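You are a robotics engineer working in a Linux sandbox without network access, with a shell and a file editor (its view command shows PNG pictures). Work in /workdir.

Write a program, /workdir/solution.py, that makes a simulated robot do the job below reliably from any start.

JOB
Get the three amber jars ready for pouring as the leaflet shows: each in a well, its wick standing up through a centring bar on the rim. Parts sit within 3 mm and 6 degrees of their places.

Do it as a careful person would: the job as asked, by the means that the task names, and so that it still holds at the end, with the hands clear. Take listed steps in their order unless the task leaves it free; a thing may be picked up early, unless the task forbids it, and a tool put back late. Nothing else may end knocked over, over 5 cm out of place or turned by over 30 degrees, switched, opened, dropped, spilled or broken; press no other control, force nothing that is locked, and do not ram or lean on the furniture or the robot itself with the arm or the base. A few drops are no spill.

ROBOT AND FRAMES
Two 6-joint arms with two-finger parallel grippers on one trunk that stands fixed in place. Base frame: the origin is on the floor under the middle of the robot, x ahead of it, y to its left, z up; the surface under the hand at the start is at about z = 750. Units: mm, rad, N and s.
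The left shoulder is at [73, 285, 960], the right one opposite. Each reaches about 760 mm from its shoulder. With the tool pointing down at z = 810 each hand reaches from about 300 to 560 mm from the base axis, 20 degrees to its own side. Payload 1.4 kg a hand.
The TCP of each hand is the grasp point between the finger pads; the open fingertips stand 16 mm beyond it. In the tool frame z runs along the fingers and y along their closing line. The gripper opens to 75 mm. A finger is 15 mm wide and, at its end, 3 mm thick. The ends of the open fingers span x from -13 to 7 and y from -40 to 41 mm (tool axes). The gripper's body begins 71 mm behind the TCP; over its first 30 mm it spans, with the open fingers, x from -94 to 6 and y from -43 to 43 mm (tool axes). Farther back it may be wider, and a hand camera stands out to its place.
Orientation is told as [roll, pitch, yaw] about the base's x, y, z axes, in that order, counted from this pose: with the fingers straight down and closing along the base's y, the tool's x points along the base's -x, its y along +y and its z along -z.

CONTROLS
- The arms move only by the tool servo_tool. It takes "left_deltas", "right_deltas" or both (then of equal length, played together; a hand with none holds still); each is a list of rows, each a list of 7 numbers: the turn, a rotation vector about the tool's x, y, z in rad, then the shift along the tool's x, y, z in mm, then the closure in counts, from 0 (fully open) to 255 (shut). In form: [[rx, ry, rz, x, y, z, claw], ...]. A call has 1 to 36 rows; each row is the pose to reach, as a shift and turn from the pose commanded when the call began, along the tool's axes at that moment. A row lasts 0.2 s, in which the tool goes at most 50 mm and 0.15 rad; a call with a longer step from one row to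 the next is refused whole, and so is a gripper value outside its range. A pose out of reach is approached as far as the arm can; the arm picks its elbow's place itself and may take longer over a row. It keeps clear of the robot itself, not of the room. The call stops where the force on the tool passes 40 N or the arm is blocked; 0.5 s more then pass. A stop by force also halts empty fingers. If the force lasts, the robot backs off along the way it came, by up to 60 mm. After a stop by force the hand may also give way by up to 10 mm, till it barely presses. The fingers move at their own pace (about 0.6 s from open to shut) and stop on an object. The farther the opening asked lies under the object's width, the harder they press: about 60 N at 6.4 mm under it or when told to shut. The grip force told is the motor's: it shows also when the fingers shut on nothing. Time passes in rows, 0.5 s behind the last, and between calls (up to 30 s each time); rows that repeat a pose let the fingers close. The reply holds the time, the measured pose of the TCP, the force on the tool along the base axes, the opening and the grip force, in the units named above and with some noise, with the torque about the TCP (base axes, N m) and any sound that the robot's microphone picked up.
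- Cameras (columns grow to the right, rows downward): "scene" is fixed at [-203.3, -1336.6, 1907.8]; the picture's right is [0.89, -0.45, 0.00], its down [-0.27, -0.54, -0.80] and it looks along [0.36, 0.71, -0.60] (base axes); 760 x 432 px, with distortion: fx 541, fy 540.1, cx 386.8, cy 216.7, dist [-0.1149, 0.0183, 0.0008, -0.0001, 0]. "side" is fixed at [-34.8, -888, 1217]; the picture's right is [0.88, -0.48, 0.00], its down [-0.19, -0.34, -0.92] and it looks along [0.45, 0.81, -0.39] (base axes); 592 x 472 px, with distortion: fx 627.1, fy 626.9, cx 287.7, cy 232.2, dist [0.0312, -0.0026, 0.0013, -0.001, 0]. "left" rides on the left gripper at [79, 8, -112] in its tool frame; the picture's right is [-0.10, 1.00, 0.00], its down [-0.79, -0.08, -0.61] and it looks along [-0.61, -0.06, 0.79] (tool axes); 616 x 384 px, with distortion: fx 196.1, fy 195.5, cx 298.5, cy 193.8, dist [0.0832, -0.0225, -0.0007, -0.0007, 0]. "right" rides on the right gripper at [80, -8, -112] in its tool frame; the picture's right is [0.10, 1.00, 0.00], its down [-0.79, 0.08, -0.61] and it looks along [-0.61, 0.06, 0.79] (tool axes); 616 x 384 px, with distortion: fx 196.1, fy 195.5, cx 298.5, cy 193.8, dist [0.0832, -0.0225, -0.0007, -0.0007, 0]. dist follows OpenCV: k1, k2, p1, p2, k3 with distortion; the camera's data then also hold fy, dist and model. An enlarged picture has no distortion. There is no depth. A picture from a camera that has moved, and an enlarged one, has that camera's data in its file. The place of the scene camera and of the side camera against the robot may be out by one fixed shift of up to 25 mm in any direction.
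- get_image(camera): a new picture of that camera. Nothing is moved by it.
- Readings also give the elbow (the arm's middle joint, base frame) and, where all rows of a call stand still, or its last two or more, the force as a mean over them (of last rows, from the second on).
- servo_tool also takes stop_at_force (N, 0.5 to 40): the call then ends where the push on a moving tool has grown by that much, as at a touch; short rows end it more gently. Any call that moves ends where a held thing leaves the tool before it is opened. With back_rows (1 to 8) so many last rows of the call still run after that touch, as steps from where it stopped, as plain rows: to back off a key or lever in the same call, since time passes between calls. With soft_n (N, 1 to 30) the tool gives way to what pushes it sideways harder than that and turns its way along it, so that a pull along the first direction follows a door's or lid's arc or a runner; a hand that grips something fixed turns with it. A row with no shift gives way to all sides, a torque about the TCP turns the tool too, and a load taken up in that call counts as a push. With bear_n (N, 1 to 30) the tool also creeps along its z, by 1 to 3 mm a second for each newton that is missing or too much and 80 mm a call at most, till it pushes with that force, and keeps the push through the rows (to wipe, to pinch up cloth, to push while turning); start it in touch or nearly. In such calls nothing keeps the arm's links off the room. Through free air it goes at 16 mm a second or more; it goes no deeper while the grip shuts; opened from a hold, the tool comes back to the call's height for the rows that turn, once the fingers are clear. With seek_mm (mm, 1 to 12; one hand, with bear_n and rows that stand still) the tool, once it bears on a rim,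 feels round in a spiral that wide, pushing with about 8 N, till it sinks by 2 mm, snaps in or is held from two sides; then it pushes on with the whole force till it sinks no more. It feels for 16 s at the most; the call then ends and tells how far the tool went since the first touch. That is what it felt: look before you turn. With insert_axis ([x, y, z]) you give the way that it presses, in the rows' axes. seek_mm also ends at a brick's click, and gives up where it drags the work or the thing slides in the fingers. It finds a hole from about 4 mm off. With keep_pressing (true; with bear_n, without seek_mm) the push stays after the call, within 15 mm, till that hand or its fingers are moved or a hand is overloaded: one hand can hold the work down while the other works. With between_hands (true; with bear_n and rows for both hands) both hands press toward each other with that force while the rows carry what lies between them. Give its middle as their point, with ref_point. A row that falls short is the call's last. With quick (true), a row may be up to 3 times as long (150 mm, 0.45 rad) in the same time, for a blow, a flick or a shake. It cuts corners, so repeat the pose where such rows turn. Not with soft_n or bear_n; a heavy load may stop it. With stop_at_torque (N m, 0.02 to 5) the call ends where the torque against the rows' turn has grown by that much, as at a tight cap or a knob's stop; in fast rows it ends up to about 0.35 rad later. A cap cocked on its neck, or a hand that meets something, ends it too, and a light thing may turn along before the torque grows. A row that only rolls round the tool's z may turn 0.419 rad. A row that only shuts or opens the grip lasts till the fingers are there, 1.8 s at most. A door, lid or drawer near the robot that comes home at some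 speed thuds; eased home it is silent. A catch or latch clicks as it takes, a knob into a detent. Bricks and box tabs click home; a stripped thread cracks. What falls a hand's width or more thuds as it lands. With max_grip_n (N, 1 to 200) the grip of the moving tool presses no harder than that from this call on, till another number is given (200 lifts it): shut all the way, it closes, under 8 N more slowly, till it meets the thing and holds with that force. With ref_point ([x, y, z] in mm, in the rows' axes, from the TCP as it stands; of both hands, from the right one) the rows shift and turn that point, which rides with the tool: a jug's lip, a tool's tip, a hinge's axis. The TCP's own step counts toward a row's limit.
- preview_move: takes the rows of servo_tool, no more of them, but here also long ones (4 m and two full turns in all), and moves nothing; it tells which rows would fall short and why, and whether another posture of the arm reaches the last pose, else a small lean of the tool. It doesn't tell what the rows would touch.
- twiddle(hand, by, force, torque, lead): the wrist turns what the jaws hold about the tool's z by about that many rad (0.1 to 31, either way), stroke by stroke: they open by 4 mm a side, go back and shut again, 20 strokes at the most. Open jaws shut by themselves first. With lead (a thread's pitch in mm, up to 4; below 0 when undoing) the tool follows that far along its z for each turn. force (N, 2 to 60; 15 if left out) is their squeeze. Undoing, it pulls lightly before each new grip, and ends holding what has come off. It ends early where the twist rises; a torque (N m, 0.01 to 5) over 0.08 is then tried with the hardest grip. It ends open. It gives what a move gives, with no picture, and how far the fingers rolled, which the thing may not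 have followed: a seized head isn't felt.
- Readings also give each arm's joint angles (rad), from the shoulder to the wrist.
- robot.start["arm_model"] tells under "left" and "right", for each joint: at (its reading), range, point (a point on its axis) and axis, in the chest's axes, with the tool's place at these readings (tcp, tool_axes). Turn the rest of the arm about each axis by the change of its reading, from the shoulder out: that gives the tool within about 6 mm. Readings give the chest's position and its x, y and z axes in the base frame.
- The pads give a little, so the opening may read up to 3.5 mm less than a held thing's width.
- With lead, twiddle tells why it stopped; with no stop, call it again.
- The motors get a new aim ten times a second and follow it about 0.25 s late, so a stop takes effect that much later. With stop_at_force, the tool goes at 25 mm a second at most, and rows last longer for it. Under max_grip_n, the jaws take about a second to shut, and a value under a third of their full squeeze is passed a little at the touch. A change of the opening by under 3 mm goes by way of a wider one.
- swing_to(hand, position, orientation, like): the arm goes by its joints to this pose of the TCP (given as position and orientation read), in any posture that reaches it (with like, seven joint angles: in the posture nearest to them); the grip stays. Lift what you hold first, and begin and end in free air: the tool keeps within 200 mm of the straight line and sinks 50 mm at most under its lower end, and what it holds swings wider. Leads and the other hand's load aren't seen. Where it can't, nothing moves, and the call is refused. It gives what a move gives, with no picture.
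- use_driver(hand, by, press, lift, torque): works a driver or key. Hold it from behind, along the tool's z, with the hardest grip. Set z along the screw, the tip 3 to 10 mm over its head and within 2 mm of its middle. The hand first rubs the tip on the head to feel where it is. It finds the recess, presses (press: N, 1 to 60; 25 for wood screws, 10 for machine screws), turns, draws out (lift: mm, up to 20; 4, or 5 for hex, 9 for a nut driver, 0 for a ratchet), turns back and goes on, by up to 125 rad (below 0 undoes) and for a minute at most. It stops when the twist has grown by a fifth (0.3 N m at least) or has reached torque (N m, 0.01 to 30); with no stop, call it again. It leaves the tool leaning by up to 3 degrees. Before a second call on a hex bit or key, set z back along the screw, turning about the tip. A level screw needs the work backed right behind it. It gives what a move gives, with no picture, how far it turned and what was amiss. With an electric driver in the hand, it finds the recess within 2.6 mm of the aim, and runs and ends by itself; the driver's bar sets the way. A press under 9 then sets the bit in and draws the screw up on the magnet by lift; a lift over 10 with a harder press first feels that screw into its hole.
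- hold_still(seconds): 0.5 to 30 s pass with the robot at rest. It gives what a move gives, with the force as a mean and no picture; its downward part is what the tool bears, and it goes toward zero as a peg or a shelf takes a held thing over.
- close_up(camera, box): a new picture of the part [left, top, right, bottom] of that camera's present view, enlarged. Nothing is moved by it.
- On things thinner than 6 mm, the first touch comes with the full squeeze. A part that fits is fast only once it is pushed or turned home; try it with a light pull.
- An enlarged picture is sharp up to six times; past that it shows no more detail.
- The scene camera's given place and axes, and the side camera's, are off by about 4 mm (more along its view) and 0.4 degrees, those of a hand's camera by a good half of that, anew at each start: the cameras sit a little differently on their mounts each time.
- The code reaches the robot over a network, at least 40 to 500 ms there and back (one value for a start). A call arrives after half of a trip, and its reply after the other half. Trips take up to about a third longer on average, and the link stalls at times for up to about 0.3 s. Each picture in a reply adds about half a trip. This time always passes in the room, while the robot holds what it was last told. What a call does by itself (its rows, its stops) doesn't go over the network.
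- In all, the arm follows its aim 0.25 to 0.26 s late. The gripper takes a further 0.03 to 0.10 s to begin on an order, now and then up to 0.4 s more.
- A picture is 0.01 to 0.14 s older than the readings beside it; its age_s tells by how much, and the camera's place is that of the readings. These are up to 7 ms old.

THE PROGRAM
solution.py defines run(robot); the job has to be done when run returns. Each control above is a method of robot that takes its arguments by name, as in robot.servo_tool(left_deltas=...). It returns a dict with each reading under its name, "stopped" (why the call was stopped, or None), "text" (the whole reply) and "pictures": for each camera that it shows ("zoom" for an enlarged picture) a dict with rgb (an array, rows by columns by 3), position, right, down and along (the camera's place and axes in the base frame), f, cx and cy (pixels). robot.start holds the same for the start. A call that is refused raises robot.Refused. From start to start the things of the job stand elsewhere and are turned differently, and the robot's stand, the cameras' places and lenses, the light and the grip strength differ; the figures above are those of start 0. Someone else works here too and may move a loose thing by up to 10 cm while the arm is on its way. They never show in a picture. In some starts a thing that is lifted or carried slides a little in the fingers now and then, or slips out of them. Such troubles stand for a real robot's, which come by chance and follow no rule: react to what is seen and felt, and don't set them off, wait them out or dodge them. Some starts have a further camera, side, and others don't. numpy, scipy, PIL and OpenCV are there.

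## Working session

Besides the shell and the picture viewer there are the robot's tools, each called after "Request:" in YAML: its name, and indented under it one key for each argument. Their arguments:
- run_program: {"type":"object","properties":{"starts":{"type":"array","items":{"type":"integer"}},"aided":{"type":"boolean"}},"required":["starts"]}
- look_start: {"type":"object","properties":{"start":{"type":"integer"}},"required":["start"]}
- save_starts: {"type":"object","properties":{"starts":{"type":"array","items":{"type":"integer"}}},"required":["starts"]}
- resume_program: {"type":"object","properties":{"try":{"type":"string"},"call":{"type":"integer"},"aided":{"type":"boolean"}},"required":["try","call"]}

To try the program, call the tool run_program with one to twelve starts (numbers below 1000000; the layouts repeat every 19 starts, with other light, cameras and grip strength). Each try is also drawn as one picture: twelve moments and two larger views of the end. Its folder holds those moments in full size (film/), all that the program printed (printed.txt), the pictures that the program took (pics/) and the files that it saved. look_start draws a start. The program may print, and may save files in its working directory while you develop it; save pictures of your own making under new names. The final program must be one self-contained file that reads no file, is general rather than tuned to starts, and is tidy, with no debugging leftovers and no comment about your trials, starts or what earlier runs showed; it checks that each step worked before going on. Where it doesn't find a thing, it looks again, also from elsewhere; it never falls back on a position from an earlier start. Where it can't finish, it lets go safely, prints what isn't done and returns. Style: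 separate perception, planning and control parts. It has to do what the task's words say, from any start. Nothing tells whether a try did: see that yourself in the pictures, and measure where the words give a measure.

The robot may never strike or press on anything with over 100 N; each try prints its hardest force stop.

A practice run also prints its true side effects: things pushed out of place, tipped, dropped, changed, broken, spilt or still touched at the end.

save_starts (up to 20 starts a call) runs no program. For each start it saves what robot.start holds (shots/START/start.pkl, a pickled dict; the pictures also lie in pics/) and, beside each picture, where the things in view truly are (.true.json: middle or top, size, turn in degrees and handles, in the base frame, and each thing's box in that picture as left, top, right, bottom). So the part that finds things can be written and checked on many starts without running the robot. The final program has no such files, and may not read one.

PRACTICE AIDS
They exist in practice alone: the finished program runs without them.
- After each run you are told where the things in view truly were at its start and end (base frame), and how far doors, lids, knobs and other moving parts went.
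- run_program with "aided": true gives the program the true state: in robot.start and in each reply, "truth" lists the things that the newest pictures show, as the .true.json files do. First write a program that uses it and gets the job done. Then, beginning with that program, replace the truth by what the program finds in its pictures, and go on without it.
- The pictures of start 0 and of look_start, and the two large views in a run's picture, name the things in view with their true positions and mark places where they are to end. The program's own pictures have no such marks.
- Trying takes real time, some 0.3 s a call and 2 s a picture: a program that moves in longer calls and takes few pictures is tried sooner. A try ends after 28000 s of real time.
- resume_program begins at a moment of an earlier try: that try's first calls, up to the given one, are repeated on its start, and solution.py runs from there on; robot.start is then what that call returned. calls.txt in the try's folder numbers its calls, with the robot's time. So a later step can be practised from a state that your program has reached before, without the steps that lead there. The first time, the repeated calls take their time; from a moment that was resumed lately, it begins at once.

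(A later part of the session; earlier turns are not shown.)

```bash
cd /workdir && cat src/a_geometry.py src/b_shapes.py src/c_vision.py
```

```text
"""Makes three votive jars ready for pouring: jars into the wells of the cooling plate, a wick
into each jar, and a centring bar over each wick, lying across the plate.

Perception fits edge models of the parts to the pictures and keeps them, together with the
errors of the arms and cameras, in one Kalman filter. Planning chooses hand, grasp and route
with a model of the arms. Control moves the soft arms under the eye of the hand cameras.
Lengths are in mm, angles in rad, and poses are 4 x 4 matrices.
"""
from collections import Counter, namedtuple
from contextlib import suppress
from itertools import product

import cv2
import numpy as np
from scipy.linalg import block_diag
from scipy.optimize import linear_sum_assignment
from scipy.spatial.distance import cdist
from scipy.spatial.transform import Rotation

# ======================================================================================
# Geometry
# ======================================================================================

DEG = np.pi / 180
TABLE_Z = 750.0
SIDES = ("left", "right")
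X, Y, Z = np.eye(3)
FINGERS_DOWN = np.diag([-1.0, 1.0, -1.0, 1.0])


def shift(x=0.0, y=0.0, z=0.0):
    """Translation; arrays give a stack of poses."""
    offset = np.stack(np.broadcast_arrays(x, y, z), axis=-1)
    pose = np.tile(np.eye(4), offset.shape[:-1] + (1, 1))
    pose[..., :3, 3] = offset
    return pose


def turn(axis, angle):
    """Rotation about "x", "y" or "z"; an array of angles gives a stack of poses."""
    i, j = {"x": (1, 2), "y": (2, 0), "z": (0, 1)}[axis]
    pose = np.tile(np.eye(4), np.shape(angle) + (1, 1))
    pose[..., i, i] = pose[..., j, j] = np.cos(angle)
    pose[..., j, i] = np.sin(angle)
    pose[..., i, j] = -np.sin(angle)
    return pose


def invert(pose):
    return np.linalg.inv(pose)


def carry(pose, points):
    """Points (..., n, 3) of a frame, expressed in the frame that the pose is given in."""
    return points @ np.swapaxes(pose[..., :3, :3], -1, -2) + pose[..., None, :3, 3]


def to_pose(step):
    """Pose from a shift and a rotation vector."""
    pose = shift(*step[:3])
    pose[:3, :3] = Rotation.from_rotvec(step[3:]).as_matrix()
    return pose


def to_step(pose):
    return np.r_[pose[:3, 3], Rotation.from_matrix(pose[:3, :3]).as_rotvec()]


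def adjoint(pose):
    """Matrix that takes a small step in a frame to the same step in the frame's parent."""
    rotation = pose[:3, :3]
    return np.block([[rotation, np.cross(pose[:3, 3], rotation.T).T], [0 * rotation, rotation]])


def unit(vectors):
    return vectors / (np.linalg.norm(vectors, axis=-1, keepdims=True) + 1e-12)


def heading(pose):
    return np.arctan2(pose[..., 1, 0], pose[..., 0, 0])


def tilt(pose):
    return np.arccos(np.clip(pose[..., 2, 2], -1, 1))


def apart(first, second):
    """Level distance between two poses."""
    return np.linalg.norm(first[..., :2, 3] - second[..., :2, 3], axis=-1)


def ramp(value, low, high):
    return np.clip((value - low) / (high - low), 0, 1)


class Kinematics:
    """One arm: base turn, shoulder, elbow, wrist pitch, wrist yaw and tool roll."""

    SHOULDER, UPPER_ARM, FOREARM, ELBOW_KINK = 20.0, 264.0, 252.24, 0.2402
    WRIST, HAND, CRANK = 73.9, 166.6, 44.0
    LOWEST = np.array([-1.3, -0.6, 0.62, -1.47, 0.35, -1.95])
    HIGHEST = np.array([1.4, 1.95, 2.75, 1.47, 2.79, 1.95])

    def __init__(self, side, start):
        self.sign = 1 if side == "right" else -1
        upright, shoulder = start["arm_model"][side]["point"][:2]
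        self.base = np.add(start["chest position"], [upright[0], upright[1], shoulder[2]])

    def links(self, joints):
        """Frames of the elbow, the wrist and the tool."""
        q = np.moveaxis(np.asarray(joints, float), -1, 0)
        shoulder = shift(*self.base) @ turn("z", self.sign * q[0]) @ shift(x=self.SHOULDER)
        elbow = (shoulder @ turn("y", q[1]) @ shift(z=self.UPPER_ARM)
                 @ turn("y", q[2] - self.ELBOW_KINK))
        wrist = elbow @ shift(z=self.FOREARM) @ turn("y", q[3] + self.ELBOW_KINK)
        tool = (wrist @ shift(z=self.WRIST) @ turn("x", self.sign * (q[4] - np.pi / 2))
                @ turn("z", self.sign * q[5]) @ shift(x=self.CRANK, z=self.HAND))
        return elbow, wrist, tool

    def forward(self, joints):
        return self.links(joints)[2]

    def inverse(self, pose):
        """Joint angles for a tool pose; out of reach, the elbow is at its limit."""
        centre = carry(pose, np.array([[-self.CRANK, 0, -self.HAND]]))[..., 0, :] - self.base
        swing = np.arctan2(centre[..., 1], centre[..., 0])
        local = turn("z", -swing) @ pose
        pitch = np.arctan2(local[..., 0, 2], local[..., 2, 2]) % (2 * np.pi)
        yaw = -np.arcsin(np.clip(local[..., 1, 2], -1, 1))
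        roll = np.arctan2(local[..., 1, 0], local[..., 1, 1])
        out = np.hypot(centre[..., 0], centre[..., 1]) - self.SHOULDER - self.WRIST * np.sin(pitch)
        up = centre[..., 2] - self.WRIST * np.cos(pitch)
        upper, fore = self.UPPER_ARM, self.FOREARM
        cosine = (out ** 2 + up ** 2 - upper ** 2 - fore ** 2) / (2 * upper * fore)
        bend = np.maximum(np.arccos(np.clip(cosine, -1, 1)), self.LOWEST[2] - self.ELBOW_KINK)
        lift = np.arctan2(out, up) - np.arctan2(fore * np.sin(bend), upper + fore * np.cos(bend))
        elbow = bend + self.ELBOW_KINK
        return np.stack([self.sign * swing, lift, elbow, pitch - lift - elbow,
                         np.pi / 2 + self.sign * yaw, self.sign * roll], axis=-1)

    def margin(self, joints):
        """How far the joint nearest to a limit is inside it."""
        return np.minimum(joints - self.LOWEST, self.HIGHEST - joints).min(axis=-1)
# ======================================================================================
# Perception: shapes of the parts
# ======================================================================================

# Weights of lightness, warmth and greenness that are larger inside an edge than outside it.
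LIGHTER, WARMER, GREENER = np.eye(3)
PALER = 0.7 * LIGHTER + 0.5 * WARMER
ANY_TINT = np.zeros(3)

Edges = namedtuple("Edges", "points tangents outward tints")
Footprint = namedtuple("Footprint", "length width heights")


def join(pieces):
    return Edges(*(np.concatenate(field) for field in zip(*pieces)))


def edge(points, tangents, outward, tint, eye, rounding):
    """Edge samples; round a rounded edge, the contour that the eye sees."""
    tangents = np.broadcast_to(tangents, points.shape)
    across = np.cross(tangents, eye - points)
    toward = unit(np.cross(across, tangents))
    sine = np.minimum(rounding / np.linalg.norm(across, axis=1, keepdims=True), 1)
    across = unit(across) * np.sign(np.sum(across * outward, axis=1, keepdims=True))
    points = points + rounding * (np.sqrt(1 - sine ** 2) * across + sine * toward)
    return Edges(points, tangents, across, np.broadcast_to(tint, points.shape))


def line(start, end, outward, tint, eye, rounding=0.0, spacing=2.5):
    start, span = np.array(start, float), np.subtract(end, start, dtype=float)
    count = max(2, int(np.linalg.norm(span) / spacing))
    points = start + np.outer((np.arange(count) + 0.5) / count, span)
    return edge(points, unit(span), outward, tint, eye, rounding)


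def arc(centre, radius, tint, eye, middle=0.0, half=np.pi, rounding=0.0, spacing=2.5):
    count = max(1, int(2 * half * radius / spacing))
    angles = middle + half * ((2 * np.arange(count) + 1) / count - 1)
    radial = np.c_[np.cos(angles), np.sin(angles), np.zeros(count)]
    return edge(np.add(centre, radius * radial), np.cross(Z, radial), radial, tint, eye, rounding)


def rectangle(half_x, half_y, z, tint, eye, spacing):
    return [line(sign * out * reach - along * (half - 2) + z * Z,
                 sign * out * reach + along * (half - 2) + z * Z, sign * out, tint, eye, 0, spacing)
            for out, reach, along, half in ((X, half_x, Y, half_y), (Y, half_y, X, half_x))
            for sign in (-1, 1)]


def beyond(excess):
    """Signed distance from a solid, given how far a point exceeds each of its bounds."""
    return np.linalg.norm(np.maximum(excess, 0), axis=-1) + np.minimum(excess.max(axis=-1), 0)


def box_distance(points, size):
    half = np.divide(size, 2)
    return beyond(np.abs(points - half * Z) - half)


def cylinder_distance(points, radius, height):
    return beyond(np.stack([np.hypot(points[..., 0], points[..., 1]) - radius,
                            np.abs(points[..., 2] - height / 2) - height / 2], axis=-1))


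class Shape:
    """A part in its own frame, whose origin is the middle of its foot.

    Upright on the table, a part is sought by its colour and footprint. Fallen, it is sought as a
    rod with the length of its spine; tumbles are the ways in which it may lie along that rod.
    """

    name = ""
    size = (0.0, 0.0, 0.0)
    weight = 0.0
    is_round = False
    plain_sight = 0.7
    tipped = 90 * DEG

    def distance(self, points):
        return box_distance(points, self.size)

    def corners(self):
        return np.array([[x, y, z] for x in (-0.5, 0.5) for y in (-0.5, 0.5)
                         for z in (0, 1)]) * self.size

    def hull(self):
        shares = np.linspace(-0.5, 0.5, 4)
        foot = np.array([[x, y, 0] for x in shares for y in shares])
        foot = unit(foot) / 2 if self.is_round else foot
        return np.vstack([foot, foot + Z]) * self.size

    def spins(self):
        """The turns about its axis that leave the part as it is."""
        return turn("z", np.arange(0, 360, 10 if self.is_round else 180) * DEG)

    def on_side(self, sense=1):
        """The part's pose over a spot on the table when it is tipped over about its y axis."""
        pose = turn("y", sense * self.tipped) @ shift(z=-self.size[2] / 2)
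        return shift(z=self.size[0] / 2 - pose[2, 3]) @ pose


class Plate(Shape):
    name = "cooling plate"
    size = (270.0, 85.0, 24.0)
    colour = "pale"
    footprint = Footprint(270, 85, [24])
    WELLS = (-88.0, 0.0, 88.0)
    WELL_FLOOR, WELL_MOUTH, BEVEL = 12.0, 28.2, 0.35

    def distance(self, points):
        nearest = np.clip(np.round(points[..., :1] / self.WELLS[-1]), -1, 1) * self.WELLS[-1]
        well = cylinder_distance(points - nearest * X - self.WELL_FLOOR * Z, self.WELL_MOUTH, 50)
        return np.maximum(super().distance(points), -well)

    def edges(self, eye):
        length, width, top = self.size
        outline = rectangle(length / 2 - self.BEVEL, width / 2 - self.BEVEL, top, PALER, eye, 4)
        wells = [arc((x, 0, top), self.WELL_MOUTH, -LIGHTER, eye, np.arctan2(eye[1], eye[0] - x),
                     75 * DEG, spacing=4) for x in self.WELLS]
        return join(outline + wells)


class Stand(Shape):
    name = "wick stand"
    size = (170.0, 40.0, 10.0)
    colour = "wood"
    footprint = Footprint(170, 40, [7])
    POCKETS = (-60.0, 0.0, 60.0)
    POCKET_FLOOR, POCKET_MOUTH, BEVEL = 6.0, 11.15, 0.25

    def edges(self, eye):
        length, width, top = self.size
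        outline = rectangle(length / 2 - self.BEVEL, width / 2 - self.BEVEL, top, PALER, eye, 3)
        pockets = [arc((x, 0, top), self.POCKET_MOUTH, -PALER, eye, spacing=5)
                   for x in self.POCKETS]
        return join(outline + pockets)


class Jar(Shape):
    name = "jar"
    size = (52.0, 52.0, 58.0)
    weight = 0.9
    colour = "amber"
    footprint = Footprint(48, 48, [4, 54])
    spine, girth = 0.0, 52.0
    tumbles = [turn("z", yaw * DEG) @ turn("y", tip * DEG)
               for tip, stride in ((0, 360), (40, 45), (90, 30), (180, 360))
               for yaw in range(0, 360, stride)]
    is_round = True
    RADIUS, MOUTH, HEIGHT, FLOOR, ROUNDING = 26.0, 23.0, 58.0, 7.0, 0.8

    def distance(self, points):
        return np.maximum(cylinder_distance(points, self.RADIUS, self.HEIGHT),
                          -cylinder_distance(points - self.FLOOR * Z, self.MOUTH, 2 * self.HEIGHT))

    def edges(self, eye):
        toward = np.arctan2(eye[1], eye[0])
        near = np.arccos(self.RADIUS / max(self.RADIUS, np.hypot(eye[0], eye[1])))
        front, back = (toward, near), (toward + np.pi, np.pi - near)
        rim, lip = (back, front) if eye[2] > self.HEIGHT else (front, back)
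        core, soft = self.RADIUS - self.ROUNDING, self.ROUNDING
        pieces = [arc(soft * Z, core, WARMER, eye, *(front if eye[2] > 0 else back), soft),
                  arc((self.HEIGHT - soft) * Z, core, WARMER, eye, *rim, soft),
                  arc(self.HEIGHT * Z, self.MOUTH, GREENER + LIGHTER / 8, eye, lip[0], 0.7 * near)]
        if near > 0.3:
            pieces += [line(2 * Z, (self.HEIGHT - 2) * Z, sign * unit(np.cross(Z, eye)), WARMER,
                            eye, self.RADIUS) for sign in (-1, 1)]
        if 0.1 < unit(eye)[2] < 0.55:
            pieces.append(arc((self.FLOOR + 1) * Z, self.RADIUS, WARMER, eye, toward, 0.5 * near))
        return join(pieces)


class Wick(Shape):
    name = "wick"
    size = (20.0, 20.0, 83.0)
    is_round = True
    plain_sight = 0.2
    tipped = 96 * DEG
    spine, girth = 78.0, 2.5
    tumbles = turn("y", np.array([90, -90]) * DEG)
    TAB, TAB_TOP, STEM, HEIGHT = 10.0, 0.5, 1.25, 83.0

    def distance(self, points):
        return np.minimum(cylinder_distance(points, self.STEM, self.HEIGHT),
                          cylinder_distance(points, self.TAB, 2 * self.TAB_TOP))

    def hull(self):
        points = super().hull()
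        return np.vstack([points[points[:, 2] == 0], np.linspace(0, self.HEIGHT * Z, 9)])

    def edges(self, eye):
        side = unit(np.cross(Z, eye))
        tip = self.HEIGHT * Z
        pieces = [line(18 * Z, tip - 3 * Z, sign * side, ANY_TINT, eye, self.STEM, spacing=2)
                  for sign in (-1, 1)]
        pieces += [line(tip - 0.2 * side, tip + 0.2 * side, Z, ANY_TINT, eye, spacing=0.065),
                   arc(self.TAB_TOP * Z, self.TAB, ANY_TINT, eye, np.arctan2(eye[1], eye[0]),
                       0.9 * np.pi, spacing=1.2)]
        return join(pieces)


class Bar(Shape):
    name = "centring bar"
    size = (72.0, 22.0, 12.0)
    colour = "teal"
    footprint = Footprint(72, 22, [7])
    spine, girth = 60.0, 14.0
    tumbles = turn("x", np.arange(0, 360, 45) * DEG)
    ARCH, SPAN, FOOT, HOLE, ROUNDING = 6.0, 22.0, 29.0, 2.65, 1.0

    def edges(self, eye):
        soft = self.ROUNDING
        x, y, top = self.size[0] / 2 - soft, self.size[1] / 2 - soft, self.size[2] - soft
        arch = self.ARCH + soft / 3
        above, below = eye[2] > top, eye[2] < soft
        outline = []
        for u, v in product((-1, 1), repeat=2):
            end, side = u * eye[0] > x, v * eye[1] > y
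            quarter = [(end != above, (x, 0, top), (x, y - 1, top), X + Z, 1.2),
                       (end != below, (x, 0, soft), (x, y - 1, soft), X - Z, 1.2),
                       (end != side, (x, y, soft + 1), (x, y, top - 1), X + Y, 2),
                       (side != above, (0, y, top), (x - 1, y, top), Y + Z, 2),
                       (side != below, (0, y, arch), (self.SPAN, y, arch), Y - Z, 2),
                       (side != below, (self.FOOT, y, soft), (x - 1, y, soft), Y - Z, 1.2)]
            outline += [line(*np.multiply(ends, (u, v, 1)), GREENER, eye, soft, spacing)
                        for contour, *ends, spacing in quarter if contour]
        if unit(eye)[2] > 0.2:
            outline.append(arc(self.size[2] * Z, self.HOLE, -LIGHTER, eye, spacing=1.2))
        return join(outline)


class Fingers(Shape):
    """The two fingers in the tool frame; their corners are given from the plane of the pad."""

    name = "fingers"
    BACK = np.array([[5.5, 2.7, 14.5], [5.5, 7.5, -11.9], [5.5, 22.66, -48.0]])
    SLOPE = np.array([[-14.66, 0.0, 6.0], [-37.2, 0.0, -28.0]])
    TIP = np.array([[4.5, 0.8, 16.5], [4.5, 2.0, 16.5]])
    HEEL = np.array([[-94.0, 0.0, -55.0], [-94.0, 25.0, -55.0], [6.0, 0.0, -62.0],
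                     [6.0, 26.0, -62.0]])

    def __init__(self, opening):
        self.opening = opening

    def spread(self, corners, sign):
        return (corners + self.opening / 2 * Y) * [1, sign, 1]

    def blocks(self):
        """Convex pieces that together make up the fingers and the gripper's body."""
        tip = np.vstack([self.BACK[:2], self.BACK[:2] * [1, 0, 1], self.TIP, self.SLOPE[:1]])
        root = np.vstack([self.BACK[1:], self.BACK[1:] * [1, 0, 1], self.SLOPE, self.HEEL])
        body = np.array([[x, y, z] for x in (-94, 10) for y in (-62, 62) for z in (-60, -125)])
        return [self.spread(part, sign) for part in (tip, root) for sign in (-1, 1)] + [body]

    def edges(self, eye):
        pieces = []
        for sign in (-1, 1):
            back, slope, tip = (self.spread(c, sign) for c in (self.BACK, self.SLOPE, self.TIP))
            pieces += [line(*back[:2], sign * Y, -LIGHTER, eye, spacing=1.5),
                       line(*back[1:], sign * Y, -LIGHTER, eye),
                       line(*slope, -sign * Y, -LIGHTER, eye),
                       line(*tip, Z, -LIGHTER, eye, spacing=0.2)]
        return join(pieces)


PLATE, STAND, JAR, WICK, BAR = Plate(), Stand(), Jar(), Wick(), Bar()
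# ======================================================================================
# Perception: fitting a shape to a picture
# ======================================================================================

# Support is the share of the visible outline that lies on edges; exposure, the share visible.
Fit = namedtuple("Fit", "step covariance support exposure")
LEAST_CONTRAST = 0.035
TABLE_COLOUR = np.float32([85, 110, 140])


def sample(image, pixels):
    """Values of an image at a (rows, columns, 2) array of pixel positions."""
    pixels = pixels.astype(np.float32)
    return cv2.remap(image, pixels[..., 0], pixels[..., 1], cv2.INTER_LINEAR)


def features(rgb, blur):
    """Lightness, warmth and greenness of a smoothed picture."""
    smooth = cv2.GaussianBlur(rgb, (0, 0), blur) + 12
    red, green, blue = np.moveaxis(np.log(smooth), -1, 0)
    return np.dstack([smooth.mean(axis=2), red - blue, 2 * green - red - blue])


class View:
    """A picture without distortion, with a mask of the pixels that the gripper leaves free."""

    def __init__(self, camera, picture):
        self.camera = camera
        self.focal = picture["f"]
        self.centre = np.array([picture["cx"], picture["cy"]]) - 0.5
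        self.rgb = np.asarray(picture["rgb"], np.float32)
        self.inside = np.ones(self.rgb.shape[:2], np.float32)
        if picture.get("dist") is not None:
            self._undistort(picture)
        self.inside = cv2.erode(self.inside, np.ones((7, 7)), borderValue=0)
        self.free = self.inside.copy()
        self._balance()
        self.features = features(self.rgb, 0.8)

    def _balance(self):
        """Evens out exposure and colour cast, taking the blue table as the standard."""
        lightness, warmth, greenness = np.moveaxis(features(self.rgb, 2.0), -1, 0)
        table = (warmth < -0.13) & (np.abs(greenness) < 0.25) & (lightness > 55)
        if table.sum() > 500:
            self.rgb = self.rgb * (TABLE_COLOUR / np.maximum(np.median(self.rgb[table], axis=0), 1))

    def _undistort(self, picture):
        ideal = np.array([[self.focal, 0, self.centre[0]], [0, self.focal, self.centre[1]], Z])
        lens = ideal.copy()
        lens[1, 1] = picture.get("fy", self.focal)
        pixels, _ = cv2.initUndistortRectifyMap(lens, np.array(picture["dist"], float), None,
                                                ideal, self.rgb.shape[1::-1], cv2.CV_32FC2)
        self.rgb, self.inside = sample(self.rgb, pixels), sample(self.inside, pixels)

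    def project(self, points):
        """Pixels of points in the camera's frame; those behind it fall outside the picture."""
        pixels = self.focal * points[..., :2] / np.maximum(points[..., 2:], 1.0) + self.centre
        return np.where(points[..., 2:] > 1.0, np.clip(pixels, -5000, 5000), -5000)

    def cover(self, corners):
        """Marks a convex block, given in the camera's frame, as hiding what is behind it."""
        hull = cv2.convexHull(np.round(self.project(corners)).astype(np.int32))
        cv2.fillConvexPoly(self.free, hull, 0)
        cv2.polylines(self.free, [hull], True, 0, thickness=int(4 + self.focal / 120))


class EdgeFitter:
    """Finds the step from a shape's expected pose in the camera to the pose that is seen.

    Blur may swell or shrink the whole outline by a part of a pixel, which is fitted as well.
    """

    SWELL = 0.4
    LEAST_SAMPLES = 14
    INDEPENDENT_SAMPLES = 14
    WIDEST_SEARCH = 14.0

    def __init__(self, view, shape, pose, covariance, hidden):
        self.view, self.shape, self.pose, self.hidden = view, shape, pose, hidden
        self.covariance = covariance
        self.mask = view.inside if isinstance(shape, Fingers) else view.free

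    def fit(self):
        """A Fit, or None if too little of the shape is in view."""
        step = self._search()
        if step is None:
            return None
        prior = invert(block_diag(self.covariance, self.SWELL ** 2))
        for reach in (7.0, 5.0, 3.5, 2.5, 2.5):
            edges, pixels, normals, motion = self._contour(step)
            if len(pixels) < self.LEAST_SAMPLES:
                return None
            offsets, found = self._nearest_edges(pixels, normals, edges.tints, reach)
            slopes = np.c_[np.einsum("nk,nkj->nj", normals, motion), np.ones(len(pixels))]
            offsets += slopes[:, :6] @ step
            depth = np.median(carry(self.pose, edges.points)[:, 2])
            noise = np.hypot(0.45, 0.1 * self.view.focal / depth)
            share = min(1.0, self.INDEPENDENT_SAMPLES / len(pixels)) / noise ** 2
            solution = np.r_[step, 0]
            for width in np.linspace(reach / 1.5, reach / 3.5, 4):
                weights = found * share / (1 + ((offsets - slopes @ solution) / width) ** 2) ** 2
                information = prior + slopes.T @ (weights[:, None] * slopes)
                solution = np.linalg.solve(information, slopes.T @ (weights * offsets))
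            step = solution[:6]
        support = np.mean(found & (np.abs(offsets - slopes @ solution) < 2.5 * noise))
        outline = self.shape.edges(invert(self.pose)[:3, 3])
        return Fit(step, invert(information)[:6, :6], support, len(pixels) / len(outline.points))

    def _contour(self, step):
        """Visible edge samples, their pixels, outward normals and motion per unit of step."""
        pose = self.pose @ to_pose(step)
        edges = self.shape.edges(invert(pose)[:3, 3])
        spots = carry(pose, edges.points)
        visible = sample(self.mask, self.view.project(spots)[None])[0] > 0.99
        visible &= ~self.hidden(spots)
        edges = Edges(*(field[visible] for field in edges))

        def pixels_of(points):
            return self.view.project(carry(pose, points))

        pixels = pixels_of(edges.points)
        normals = unit(pixels_of(edges.points + 0.01 * edges.tangents) - pixels)[:, ::-1] * [1, -1]
        outward = pixels_of(edges.points + 0.01 * edges.outward) - pixels
        normals *= np.sign(np.sum(normals * outward, axis=1, keepdims=True))
        moves = [X, Y, Z] + [np.cross(axis, edges.points) for axis in (X, Y, Z)]
        motion = np.stack([pixels_of(edges.points + 1e-4 * m) - pixels for m in moves], -1) / 1e-4
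        return edges, pixels, normals, motion

    @staticmethod
    def _contrast(inner, outer, lightness, tints):
        """Contrast across edges (on the first axis) in the sense of their tints.

        Warmth is capped, so that a jar's faint outline counts for more than its glowing core.
        """
        change = inner - outer
        change[..., 0] /= lightness + 1
        unsigned = 0.6 * np.hypot(change[..., 0], change[..., 1])
        change[..., 1] = np.tanh(3 * inner[..., 1] + 0.5) / 3 - np.tanh(3 * outer[..., 1] + 0.5) / 3
        signed = np.einsum("nsk,nk->ns", change, tints)
        return np.where(tints.any(axis=1)[:, None], signed, unsigned)

    def _nearest_edges(self, pixels, normals, tints, reach):
        """Offset along each normal to the best edge, and whether there is one."""
        offsets = np.arange(-reach - 1.5, reach + 1.6, 0.5)
        spots = pixels[:, None] + offsets[:, None] * normals[:, None]
        along = (normals[:, ::-1] * [1, -1])[:, None]
        profile = sum(sample(self.view.features, spots + k * along) for k in (-1.2, 0, 1.2)) / 3
        lightness = profile[..., 0].mean(axis=1, keepdims=True)
        contrast = self._contrast(profile[:, :-4], profile[:, 4:], lightness, tints)
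        before, here, after = contrast[:, :-2], contrast[:, 1:-1], contrast[:, 2:]
        offsets = offsets[3:-3]
        peaks = here * ((here >= before) & (here >= after) & (here > LEAST_CONTRAST))
        best = np.arange(len(pixels)), np.argmax(peaks * np.exp(-(offsets / reach) ** 2), axis=1)
        bend = np.minimum(before - 2 * here + after, -1e-9)[best]
        return offsets[best[1]] + np.clip((before - after)[best] / bend, -1, 1) / 4, peaks[best] > 0

    def _search(self, trials=1500):
        """Annealed random search among the poses that the covariance allows."""
        random = np.random.default_rng(0)
        limit = np.diag([1, 1, 1, 0, 0, 0]) / self.WIDEST_SEARCH ** 2
        root = np.linalg.cholesky(invert(invert(self.covariance) + limit))
        best, spread = np.zeros(6), 1.3 * np.eye(6)
        blur = None
        while blur is None or blur > 1.2:
            edges, pixels, normals, motion = self._contour(root @ best)
            if len(pixels) < self.LEAST_SAMPLES:
                return None
            motion = motion @ root
            if blur is None:
                blur = np.sqrt(np.mean(np.sum(motion ** 2, axis=2))) / 1.5
            blur = float(np.clip(blur / 1.6, 1.2, 8.0))
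            image = features(self.view.rgb, 0.6 * blur)
            moves = random.normal(size=(trials, 6)) @ spread.T
            moves[0] = 0
            spots = pixels[:, None] + np.swapaxes(motion @ moves.T, 1, 2)
            inner = sample(image, spots - blur * normals[:, None])
            outer = sample(image, spots + blur * normals[:, None])
            lightness = (inner + outer)[..., 0] / 2
            contrast = np.tanh(4 * self._contrast(inner, outer, lightness, edges.tints))
            scores = (np.mean(contrast * sample(self.mask, spots), axis=0)
                      - 0.004 * np.sum((best + moves) ** 2, axis=1))
            elite = moves[np.argsort(-scores)[:40]]
            best = best + elite[0]
            spread = np.linalg.cholesky(1.2 * np.cov(elite.T) + 0.03 * spread @ spread.T)
        return root @ best
```

```bash
cd /workdir && cat src/d_finder.py src/e_belief.py
```

```text
# ======================================================================================
# Perception: finding parts on the table
# ======================================================================================

CELL = 3.0
GRID = np.stack(np.meshgrid(np.arange(90, 960, CELL), np.arange(-720, 720, CELL)), axis=-1)


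def disc(radius):
    size = 2 * int(radius / CELL) + 1
    return cv2.getStructuringElement(cv2.MORPH_ELLIPSE, (size, size))


def classify(view):
    """How much each pixel has each colour."""
    lightness, warmth, greenness = np.moveaxis(view.features, -1, 0)
    plain = ramp(greenness, 0.33, 0.18)
    return {"table": ramp(warmth, -0.16, -0.27) * plain * ramp(lightness, 48, 62),
            "teal": (1 - plain) * ramp(warmth, 0.05, -0.15),
            "pale": ramp(warmth, -0.26, -0.12) * ramp(warmth, 0.5, 0.3) * ramp(lightness, 92, 112),
            "wood": ramp(warmth, 0.08, 0.3) * ramp(lightness, 115, 140),
            "amber": ramp(warmth, -0.08, 0.2) * ramp(lightness, 158, 130),
            "any": np.ones_like(plain)}


def streaks(view, width):
    """How much each pixel lies on a thin line that is not blue and differs from both its sides."""
    image = np.dstack([np.log(view.features[..., 0]), 1.5 * view.features[..., 1]])
    x, y = np.meshgrid(*2 * [np.arange(-14, 15)])
    best = np.zeros_like(view.free)
    for angle in np.arange(0, 180, 15) * DEG:
        along, across = x * np.cos(angle) + y * np.sin(angle), y * np.cos(angle) - x * np.sin(angle)
        bands = [np.exp(-(along / 7) ** 2 - (across - k * (width + 1)) ** 2) for k in (-1, 0, 1)]
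        left, middle, right = (cv2.filter2D(image, -1, band / band.sum()) for band in bands)
        best = np.maximum(best, np.sum((middle - left) * (middle - right), axis=2))
    return ramp(np.sqrt(best), 0.03, 0.15) * ramp(view.features[..., 1], -0.32, -0.2)


class Finder:
    """Lays a view out on level planes and seeks patches with a part's colour and outline."""

    RIM = (4.0, 13.0)
    FLATTEST_VIEW = 0.45

    def __init__(self, view, camera):
        self.view, self.camera = view, camera
        self.colours = classify(view)

    def layer(self, colour, heights):
        """The share of a colour that is seen over each cell, averaged over some heights."""
        layers = []
        for height in heights:
            points = np.dstack([GRID, np.full(GRID.shape[:2], TABLE_Z + height)])
            steep = unit(self.camera[:3, 3] - points)[..., 2] > self.FLATTEST_VIEW
            pixels = self.view.project(carry(invert(self.camera), points))
            layers.append(steep * sample(self.colours[colour] * self.view.free, pixels))
        return np.mean(layers, axis=0)

    def bare_table(self):
        """The cells of the largest blue patch."""
        blue = (self.layer("table", [0]) > 0.5).astype(np.uint8)
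        _, labels = cv2.connectedComponents(cv2.morphologyEx(blue, cv2.MORPH_OPEN, disc(6)))
        return labels == 1 + np.argmax(np.bincount(labels.ravel(), minlength=2)[1:])

    def find(self, shape, most=5):
        """Likely poses of a part that stands on the table, the best first."""
        length, width, heights = shape.footprint
        seen, own, table = (self.layer(name, heights) for name in ("any", shape.colour, "table"))
        best, best_angle = np.zeros_like(own), np.zeros_like(own)
        for angle, core, rim in self._templates(length, width):
            core_seen, rim_seen = (cv2.filter2D(seen, -1, part) + 1e-3 for part in (core, rim))
            score = (cv2.filter2D(own, -1, core) / core_seen ** 0.75
                     - 0.6 * cv2.filter2D(own, -1, rim) / rim_seen)
            score *= (core_seen > 0.75) & (cv2.filter2D(table, -1, rim) > 0.35)
            best_angle[score > best] = angle
            best = np.maximum(best, score)
        poses = []
        while len(poses) < most and best.max() > 0.45:
            cell = np.unravel_index(best.argmax(), best.shape)
            poses.append(shift(*GRID[cell], TABLE_Z) @ turn("z", float(best_angle[cell])))
            best[np.linalg.norm(GRID - GRID[cell], axis=-1) < 0.7 * length] = 0
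        return poses

    def _templates(self, length, width):
        """For each angle, the weights of the cells within an outline and of those round it."""
        reach = int((np.hypot(length, width) / 2 + self.RIM[1]) / CELL)
        x, y = CELL * np.array(np.meshgrid(*2 * [np.arange(-reach, reach + 1)]))
        is_disc = length == width
        for angle in np.arange(0, np.pi, np.pi if is_disc else 12 / length):
            along = np.abs(x * np.cos(angle) + y * np.sin(angle)) - length / 2
            across = np.abs(y * np.cos(angle) - x * np.sin(angle)) - width / 2
            outside = np.hypot(x, y) - width / 2 if is_disc else np.maximum(along, across)
            core = ramp(outside, CELL / 2, -CELL / 2)
            rim = 1.0 * (outside > self.RIM[0]) * (outside < self.RIM[1])
            yield angle, core / core.sum(), rim / rim.sum()


class Carver:
    """Finds a fallen part as the rod in space that looks like it in shots from several sides."""

    def __init__(self, shots, shape, gaps):
        self.shots, self.shape, self.gaps = shots, shape, gaps
        self.maps = [self._likeness(*shot) for shot in shots]
        self.along = np.linspace(-0.5, 0.5, 20)[:, None] * shape.spine
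        self.random = np.random.default_rng(0)

    def rods(self, spot, reach, most=4):
        """Poses in the middle of likely rods near a spot, with x along them, the best first."""
        across = np.linspace(-reach, reach, 100)
        cells = np.stack(np.meshgrid(spot[0] + across, spot[1] + across,
                                     TABLE_Z + np.arange(3, 108, reach / 50)), axis=-1)
        votes = self._votes(cells.reshape(len(across), -1, 3)).ravel()
        cells = cells.reshape(-1, 3)[np.argsort(-votes)[:20000]]
        cells = cells[self.gaps(cells) > 3][:1500]
        first, second = cells[self.random.integers(len(cells), size=(2, 20000))]
        middles = np.vstack([(first + second) / 2, cells])
        axes = np.vstack([unit(first - second), 0 * cells + Z])
        scores, poses = self._scores(middles, axes), []
        while len(poses) < most and scores.max() > 0.1:
            middle = middles[scores.argmax()]
            poses.append(self._refined(middle, axes[scores.argmax()]))
            taken = np.vstack([middle, carry(poses[-1], self.along * X)])
            scores[cdist(middles, taken).min(axis=1) < 12 + self.shape.girth / 2] = 0
        return poses

    def _refined(self, middle, axis):
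        for spread in (2.0, 1.5, 1.0, 0.5):
            axes = unit(axis + spread * self.random.normal(0, 0.04, (400, 3)))
            middles = middle + spread * (self.random.normal(0, 1, (400, 3))
                                         + self.random.normal(0, 5, (400, 1)) * axis)
            best = np.argsort(-self._scores(middles, axes))[:10]
            middle, axis = middles[best].mean(axis=0), unit(axes[best].mean(axis=0))
        x, y, z = axis if self.shape.spine else X
        return shift(*middle) @ turn("z", np.arctan2(y, x)) @ turn("y", -np.arcsin(z))

    def _scores(self, middles, axes):
        """A rod has to lie in free space, and one seen end on proves little."""
        points = middles[:, None] + self.along * axes[:, None]
        broadside = np.mean([np.linalg.norm(np.cross(axes, unit(middles - eye[:3, 3])), axis=1)
                             for _, eye in self.shots], axis=0) if self.shape.spine else 1
        free = ramp(self.gaps(points[:, [0, 6, 13, -1]]).min(axis=1), -8, 0)
        return self._votes(points).mean(axis=1) * np.sqrt(broadside) * free

    def _votes(self, points):
        """Near 1 where all shots agree; a shot that does not show a point half agrees."""
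        votes = []
        for (view, eye), likeness in zip(self.shots, self.maps):
            pixels = view.project(carry(invert(eye), points))
            votes.append(0.45 + sample((likeness - 0.4) * view.free, pixels))
        return np.prod(votes, axis=0) ** (2 / len(votes))

    def _likeness(self, view, eye):
        width = self.shape.girth * view.focal / (eye[2, 3] - TABLE_Z)
        if self.shape is WICK:
            return cv2.GaussianBlur(cv2.dilate(streaks(view, width), np.ones((4, 4))), (0, 0), 1.5)
        return cv2.GaussianBlur(classify(view)[self.shape.colour], (0, 0), width / 4)
# ======================================================================================
# Perception: one Kalman filter for the arms, their cameras and the parts
# ======================================================================================


def spreads(level, height, tipping, turning):
    """Standard deviations of a pose: two in mm and two in degrees."""
    return np.array([level, level, height, tipping * DEG, tipping * DEG, turning * DEG])


class Belief:
    """The joint uncertainty of all frames; each of them owns some slots of the error state."""

    PICTURE_JITTER = spreads(0.1, 0.1, 0.1, 0.1)

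    def __init__(self):
        self.covariance = np.zeros((0, 0))
        self.frames = []

    def enrol(self, frame, deviations):
        first = len(self.covariance)
        self.covariance = block_diag(self.covariance, np.diag(np.square(deviations)))
        self.frames.append(frame)
        return slice(first, len(self.covariance))

    def relation(self, frame, camera):
        """Slopes and covariance of the error of a frame as a camera sees it, in its own axes."""
        slopes = adjoint(invert(frame.pose)) @ (frame.slopes() - camera.slopes())
        return slopes, slopes @ self.covariance @ slopes.T + np.diag(self.PICTURE_JITTER ** 2)

    def absorb(self, frame, camera, step, covariance):
        """Shares out what a camera has learnt about a frame among all frames."""
        slopes, expected = self.relation(frame, camera)
        gain = self.covariance @ slopes.T @ invert(expected)
        self.covariance -= gain @ (expected - covariance) @ gain.T
        self.covariance = (self.covariance + self.covariance.T) / 2
        for member in self.frames:
            member.correct(gain[member.slots] @ step)


class Frame:
    """An uncertain pose that rides on a parent frame, or rests in the room if there is none."""

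    def __init__(self, belief, parent, local, deviations):
        self.belief, self.parent, self.local = belief, parent, local
        self.slots = belief.enrol(self, deviations)

    @property
    def pose(self):
        return self.parent.pose @ self.local if self.parent else self.local

    def slopes(self):
        """The frame's motion in the base frame per unit of each error."""
        slopes = self.parent.slopes() if self.parent else np.zeros((6, len(self.belief.covariance)))
        slopes[:, self.slots] += adjoint(self.pose)
        return slopes

    def correct(self, error):
        self.local = self.local @ to_pose(error)

    def loosen(self, deviations, pivot=np.eye(4)):
        """Allows for unseen motion along and about the axes of a pivot in this frame."""
        root = adjoint(pivot) * deviations
        self.belief.covariance[self.slots, self.slots] += root @ root.T

    def attach(self, parent, local, deviations, pivot=np.eye(4)):
        self.parent, self.local = parent, local
        self.belief.covariance[self.slots] = self.belief.covariance[:, self.slots] = 0
        self.loosen(deviations, pivot)


class Hand:
    """The true tool frame: the read joint angles with a shifted base, offsets and play.

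    An arm is set up so that its offsets leave the TCP in place in the home posture.
    """

    MOUNTS = {"left": to_pose([79.6, 7.75, -111.7, -0.4962, -0.5469, 1.6017]),
              "right": to_pose([79.6, -7.75, -111.7, -0.5338, -0.4835, 1.4153])}
    MOUNT_ERROR = spreads(1.5, 3.0, 0.25, 0.25)
    HOME = np.array([0.0, 0.14, 1.58, 1.42, np.pi / 2, 0.0])
    OFFSETS = np.array([2.5, 2.5, 2.5, 0.009, 0.01, 0.01, 0.04, 0.025, 0.045])
    DRIFT_PER_ROOT_RAD = np.array([0.6, 0.6, 0.8, 0.001, 0.001, 0.001, 0.002, 0.002, 0.002])
    PLAY = np.array([1.5, 1.0, 1.0, 3.0, 3.0, 3.0]) * 1e-3

    def __init__(self, belief, side, start):
        self.belief, self.side = belief, side
        self.kinematics = Kinematics(side, start)
        self.errors = np.zeros(15)
        self.dead_ends = []
        self.slots = belief.enrol(self, np.r_[self.OFFSETS, self.PLAY])
        self.camera = Frame(belief, self, self.MOUNTS[side], self.MOUNT_ERROR)
        self.joints, self.opening = self._readings(start)
        self.pose = self._pose_with(self.errors)

    def _readings(self, reply):
        read = shift(*reply[self.side + "_position"])
        read[:3, :3] = Rotation.from_euler("xyz", reply[self.side + "_orientation"]).as_matrix()
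        return self.kinematics.inverse(read @ FINGERS_DOWN), reply[self.side + "_opening"]

    def feel(self, reply):
        """Takes in the readings after a move, which lets the errors drift and frees the play."""
        before = self.joints
        self.joints, self.opening = self._readings(reply)
        drift = self.DRIFT_PER_ROOT_RAD * np.sqrt(np.linalg.norm(self.joints - before))
        play = slice(self.slots.stop - 6, self.slots.stop)
        self.errors[9:] = self.belief.covariance[play] = self.belief.covariance[:, play] = 0
        self.belief.covariance[self.slots, self.slots] += np.diag(np.r_[drift, self.PLAY] ** 2)
        self.pose = self._pose_with(self.errors)

    def _base(self, errors):
        read, bent = self.kinematics.forward([self.HOME, self.HOME + errors[3:9]])
        return shift(*errors[:3] + (read - bent)[:3, 3])

    def _pose_with(self, errors):
        return self._base(errors) @ self.kinematics.forward(self.joints + errors[3:9] + errors[9:])

    def joints_for(self, pose):
        """The joint readings at which the tool truly has a pose."""
        return self.kinematics.inverse(invert(self._base(self.errors)) @ pose) - self.errors[3:9]

    def links_at(self, joints):
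        """The true frames of elbow, wrist and tool at some joint readings."""
        return [self._base(self.errors) @ link
                for link in self.kinematics.links(joints + self.errors[3:9])]

    def slopes(self):
        slopes = np.zeros((6, len(self.belief.covariance)))
        back = invert(self.pose)
        slopes[:, self.slots] = np.transpose([to_step(self._pose_with(self.errors + nudge) @ back)
                                              for nudge in 1e-6 * np.eye(15)]) / 1e-6
        return slopes

    def correct(self, error):
        self.errors += error
        self.pose = self._pose_with(self.errors)
```

```bash
cd /workdir && cat src/f_world.py
```

```text
# ======================================================================================
# Perception: what is known of the table
# ======================================================================================

LOST, LOOSE, HELD, PLACED = "lost", "loose", "held", "placed"


class Thing(Frame):
    """A part; its slack tells how it may have moved if it is not seen where it was."""

    def __init__(self, belief, shape):
        super().__init__(belief, None, np.eye(4), np.zeros(6))
        self.shape, self.status = shape, LOST
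        self.slack = np.zeros(6), np.eye(4)
        self.upset = False

    def rest(self, parent, local, deviations, slack):
        """Sets the thing down; deviations and slack are meant along the parent's axes."""
        pivot = invert(local) @ shift(*local[:3, 3])
        telling = np.r_[np.ones(5), np.sin(tilt(local)) if self.shape.is_round else 1]
        self.attach(parent, local, deviations * telling, pivot)
        self.status, self.slack = LOOSE, (slack * telling, pivot)

    def hold(self, hand, local, pivot, deviations, slack):
        """Hands the thing over; deviations and slack are meant about the point gripped."""
        self.attach(hand, local, deviations, pivot)
        self.status, self.slack = HELD, (slack, pivot)

    def lose(self, upset=True):
        """Gives the thing up; its last pose tells where to begin looking."""
        self.upset = upset
        fall = shift(z=TABLE_Z - self.pose[2, 3]) if self.status == HELD else np.eye(4)
        self.parent, self.local, self.status = None, fall @ self.pose, LOST

    def chain(self):
        """The thing and the things that it stands in."""
        return [self] + (self.parent.chain() if isinstance(self.parent, Thing) else [])

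    def corners(self):
        return carry(self.pose, self.shape.corners())


class Seat:
    """A place for a thing, in the frame of a parent thing or, with none, on the table."""

    SCATTER = spreads(1.5, 0.3, 0.3, 1.5)
    ASKEW = spreads(4.0, 1.0, 5.0, 5.0)
    PLAY = {JAR: spreads(0.8, 0.0, 0.0, 0.0), WICK: spreads(4.0, 1.0, 5.0, 0.0), BAR: ASKEW}

    def __init__(self, parent, local):
        self.parent, self.local = parent, local

    @property
    def pose(self):
        return self.parent.pose @ self.local if self.parent else self.local

    def receive(self, thing):
        thing.rest(self.parent, self.local, self.SCATTER, self.ASKEW)

    def approve(self, thing):
        thing.status, thing.slack = PLACED, (self.PLAY[thing.shape], np.eye(4))

    def misfit(self, thing):
        """A thing's error as a share of the 3 mm and 6 degrees that are allowed."""
        errors = invert(self.pose @ thing.shape.spins()) @ thing.pose
        angles = (tilt(errors) if thing.shape.is_round
                  else Rotation.from_matrix(errors[:, :3, :3]).magnitude())
        return max(np.linalg.norm(errors[0, :3, 3]) / 3, angles.min() / (6 * DEG))


class World:
    """The hands and the parts, kept up to date from readings and pictures."""

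    FULL_SUPPORT, SURE_SUPPORT, GOOD_SUPPORT, POOR_SUPPORT = 0.88, 0.75, 0.6, 0.42
    ROD_ERRORS = {JAR: spreads(6.0, 6.0, 12.0, 12.0), BAR: spreads(5.0, 5.0, 12.0, 8.0),
                  WICK: spreads(1.2, 3.0, 2.0, 2.0)}
    SHOT_ERROR = spreads(1.0, 1.0, 0.5, 0.5)
    JUST_FOUND = spreads(100.0, 0.1, 0.1, 8.0)
    PUSHED = spreads(7.0, 0.0, 0.0, 7.0)
    IN_POCKET = spreads(0.6, 0.2, 0.3, 0.0)
    JOLTED = spreads(1.5, 0.5, 3.0, 0.0)
    CLEAR_SIGHT, CLOSE_SIGHT, NEARBY = 480.0, 330.0, 130.0

    def __init__(self, start):
        self.belief = Belief()
        self.hands = {side: Hand(self.belief, side, start) for side in SIDES}
        self.plate, self.stand = Thing(self.belief, PLATE), Thing(self.belief, STAND)
        self.jars, self.wicks, self.bars = ([Thing(self.belief, shape) for _ in PLATE.WELLS]
                                            for shape in (JAR, WICK, BAR))
        self.parts = {JAR: self.jars, WICK: self.wicks, BAR: self.bars}
        self.things = [self.plate, self.stand] + self.jars + self.bars + self.wicks
        self.bare_table = np.zeros(GRID.shape[:2], bool)
        self.anchored = set()

    def known(self):
        return [thing for thing in self.things
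                if all(link.status != LOST for link in thing.chain())]

    def seats(self, shape):
        """The places that the leaflet gives to the things of a shape."""
        if shape is JAR:
            return [Seat(self.plate, shift(x, 0, PLATE.WELL_FLOOR)) for x in PLATE.WELLS]
        across = shift(z=JAR.HEIGHT - BAR.ARCH) @ turn("z", np.pi / 2)
        return [Seat(jar, across if shape is BAR else shift(z=JAR.FLOOR))
                for jar in self.jars if jar.status == PLACED]

    @staticmethod
    def distance(points, things):
        """Distance from each point to the nearest of some things."""
        gaps = [thing.shape.distance(carry(invert(thing.pose), points)) for thing in things]
        return np.min(gaps + [np.full(points.shape[:-1], 1e3)], axis=0)

    def view(self, side, picture):
        view, hand = View(side, picture), self.hands[side]
        for block in Fingers(hand.opening).blocks():
            view.cover(carry(invert(hand.camera.local), block))
        return view

    def calibrate(self, view):
        """Learns where a camera sits from where it sees its own fingers."""
        hand = self.hands[view.camera]
        fit = self._fit(view, hand, Fingers(hand.opening))
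        if fit and fit.support > self.GOOD_SUPPORT:
            self.belief.absorb(hand, hand.camera, fit.step, fit.covariance)

    def track(self, view, thing):
        """Refines a thing's pose: True if it is seen, False if plainly not there, else None."""
        fit = self._fit(view, thing, thing.shape)
        if fit and fit.support < self.FULL_SUPPORT:
            unmoved = self.belief.covariance.copy()
            thing.loosen(*thing.slack)
            moved = self._fit(view, thing, thing.shape)
            if moved and (moved.support - max(fit.support, self.GOOD_SUPPORT)
                          > 0.05 + 0.05 / moved.exposure):
                fit = moved
            else:
                self.belief.covariance = unmoved
        if fit and fit.support > self.GOOD_SUPPORT:
            self.belief.absorb(thing, self.hands[view.camera].camera, fit.step, fit.covariance)
            return True
        gone = fit and fit.support < self.POOR_SUPPORT and fit.exposure > thing.shape.plain_sight
        return False if gone else None

    def watch(self, view):
        """Tracks everything that is close to the camera, and tells for each whether it is seen."""
        close = [thing for thing in self.known() if self._range(view, thing) < self.CLOSE_SIGHT]
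        return dict.fromkeys(self.things) | {thing: self.track(view, thing) for thing in close}

    def explore(self, view):
        """Follows what is on the table, drops what has gone and seeks what is lost.

        A camera's pose is too vague for this until it has seen the plate once.
        """
        if view.camera not in self.anchored:
            lost = self.plate.status == LOST
            if not (self._seek(view, [self.plate]) if lost else self.track(view, self.plate)):
                return
            self.anchored.add(view.camera)
        for thing in self.known():
            if thing.parent is None and thing.shape is not WICK:
                if self.track(view, thing) is False and self._range(view, thing) < self.CLEAR_SIGHT:
                    thing.lose(upset=tilt(thing.pose) > 5 * DEG)
        for group in ([self.plate], [self.stand], self.jars, self.bars):
            self._seek(view, group)
        self.bare_table |= Finder(*self.shot(view)).bare_table()

    def shot(self, view):
        """A view with the pose of its camera, for use after the arm has moved on."""
        return view, self.hands[view.camera].camera.pose

    def leads(self, shape, shots, spot, reach):
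        """Where near a spot some shots show something like a shape that is not yet known."""
        def gaps(points):
            return np.minimum(self._vacancy(points), self._from_twins(shape, points) - 2)

        return Carver(shots, shape, gaps).rods(spot, reach)

    def discover(self, thing, shots, spot):
        """Seeks a lost part in any pose, in close shots of a spot of which the last is new."""
        shape, seats = thing.shape, self.seats(thing.shape)
        poses = [rod @ tumble @ shift(z=-shape.size[2] / 2)
                 for rod in self.leads(shape, shots, spot, self.NEARBY) for tumble in shape.tumbles]
        poses += [seat.pose for seat in seats if apart(seat.pose, shift(*spot)) < self.NEARBY]
        support, pose = max((self._weigh(shape, pose, shots) for pose in poses),
                            key=lambda trial: trial[0], default=(0, None))
        if support > self.SURE_SUPPORT:
            thing.rest(None, pose, 2 * self.SHOT_ERROR, Seat.ASKEW)
            for seat in self._level_seats(thing) + seats:
                if seat.misfit(thing) < 1.5:
                    seat.receive(thing)
            self.track(shots[-1][0], thing)

    def stock_stand(self):
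        """Expects a wick in each pocket of the stand, until a closer look tells otherwise."""
        for wick, x in zip(self.wicks, STAND.POCKETS):
            wick.rest(self.stand, shift(x, 0, STAND.POCKET_FLOOR), self.IN_POCKET, self.JOLTED)

    def _range(self, view, thing):
        return self.distance(self.hands[view.camera].camera.pose[None, :3, 3], [thing])[0]

    @staticmethod
    def _level_seats(thing):
        """The ways in which a thing could stand or lie flat where it is, on table or plate."""
        x, y, _ = thing.corners().mean(axis=0)
        upright = turn("z", heading(thing.pose))
        lying = turn("z", heading(thing.pose @ turn("y", -np.pi / 2))) @ thing.shape.on_side()
        return [Seat(None, shift(x, y, TABLE_Z + z) @ rest)
                for z in (0, PLATE.size[2]) for rest in (upright, lying)]

    def _vacancy(self, points):
        return np.minimum(self.distance(points, self.known()), points[..., 2] - TABLE_Z + 1)

    def _from_twins(self, shape, points):
        """Distance from the boxes round the known things of a shape."""
        gaps = [box_distance(carry(invert(thing.pose), points), shape.size)
                for thing in self.known() if thing.shape is shape]
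        return np.min(gaps + [np.full(points.shape[:-1], 1e3)], axis=0)

    def _seek(self, view, group):
        """Looks for the lost ones among like things, as far as they still stand on the table."""
        lost = [thing for thing in group if thing.status == LOST and not thing.upset]
        for pose in Finder(*self.shot(view)).find(group[0].shape) if lost else []:
            if lost and self._confirm(view, lost[-1], pose):
                lost.pop()

    def _confirm(self, view, thing, pose):
        """Tries a pose on the table for a lost thing, and keeps it if the picture bears it out."""
        middle = carry(pose, thing.shape.corners()).mean(axis=0, keepdims=True)
        if any(box_distance(carry(invert(other.pose), middle), other.shape.size) < 3
               for other in self.known()):
            return False
        former = thing.pose
        poses = pose @ thing.shape.spins()
        thing.rest(None, poses[np.argmax(poses[:, :3, 0] @ former[:3, 0])], self.JUST_FOUND,
                   self.PUSHED)
        if not self.track(view, thing):
            thing.local, thing.status = former, LOST
        return thing.status != LOST

    def _weigh(self, shape, pose, shots):
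        """Refines a rough pose from shot to shot; gives the mean support and the pose."""
        root = adjoint(shift(z=shape.size[2] / 2)) * self.ROD_ERRORS[shape]
        covariance, fits = root @ root.T, []
        for view, eye in [*shots, shots[0]]:
            fit = self._fitter(view, eye, shape, pose, covariance + np.diag(self.SHOT_ERROR ** 2),
                               self.known()).fit()
            fits += [fit] if fit else []
            if fit and fit.support > self.GOOD_SUPPORT:
                pose, covariance = pose @ to_pose(fit.step), fit.covariance
            elif sum(fit.support < self.GOOD_SUPPORT for fit in fits) > 1:
                return 0, pose
        hull = carry(pose, shape.hull())
        if (len(fits) < 3 or self._vacancy(hull).min() < -6
                or self._from_twins(shape, hull.mean(axis=0, keepdims=True))[0] < 0):
            return 0, pose
        weights = np.array([fit.exposure for fit in fits[1:]])
        supports = np.array([fit.support for fit in fits[1:]])
        return (weights @ supports + 0.3 * self.GOOD_SUPPORT) / (weights.sum() + 0.3), pose

    def _fit(self, view, frame, shape):
        camera = self.hands[view.camera].camera
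        covariance = self.belief.relation(frame, camera)[1]
        others = [thing for thing in self.known() if thing is not frame]
        return self._fitter(view, camera.pose, shape, frame.pose, covariance, others).fit()

    def _fitter(self, view, eye, shape, pose, covariance, others):
        sight = np.linspace(eye[:3, 3], pose[:3, 3], 30)
        others = [thing for thing in others
                  if self.distance(sight, [thing]).min() < max(shape.size)]

        def hidden(points):
            blocked = np.zeros(len(points), bool)
            ranges = np.linalg.norm(points, axis=1, keepdims=True)
            for other in others:
                nearest = self.distance(sight[:1], [other])[0]
                farthest = np.linalg.norm(other.corners() - sight[0], axis=1).max()
                depths = np.minimum(np.arange(nearest, farthest, 4.0), ranges - 4)
                rays = carry(eye, unit(points)[:, None] * depths[..., None])
                blocked |= (self.distance(rays, [other]) < 1.2).any(axis=1)
            return blocked

        return EdgeFitter(view, shape, invert(eye) @ pose, covariance, hidden)
```

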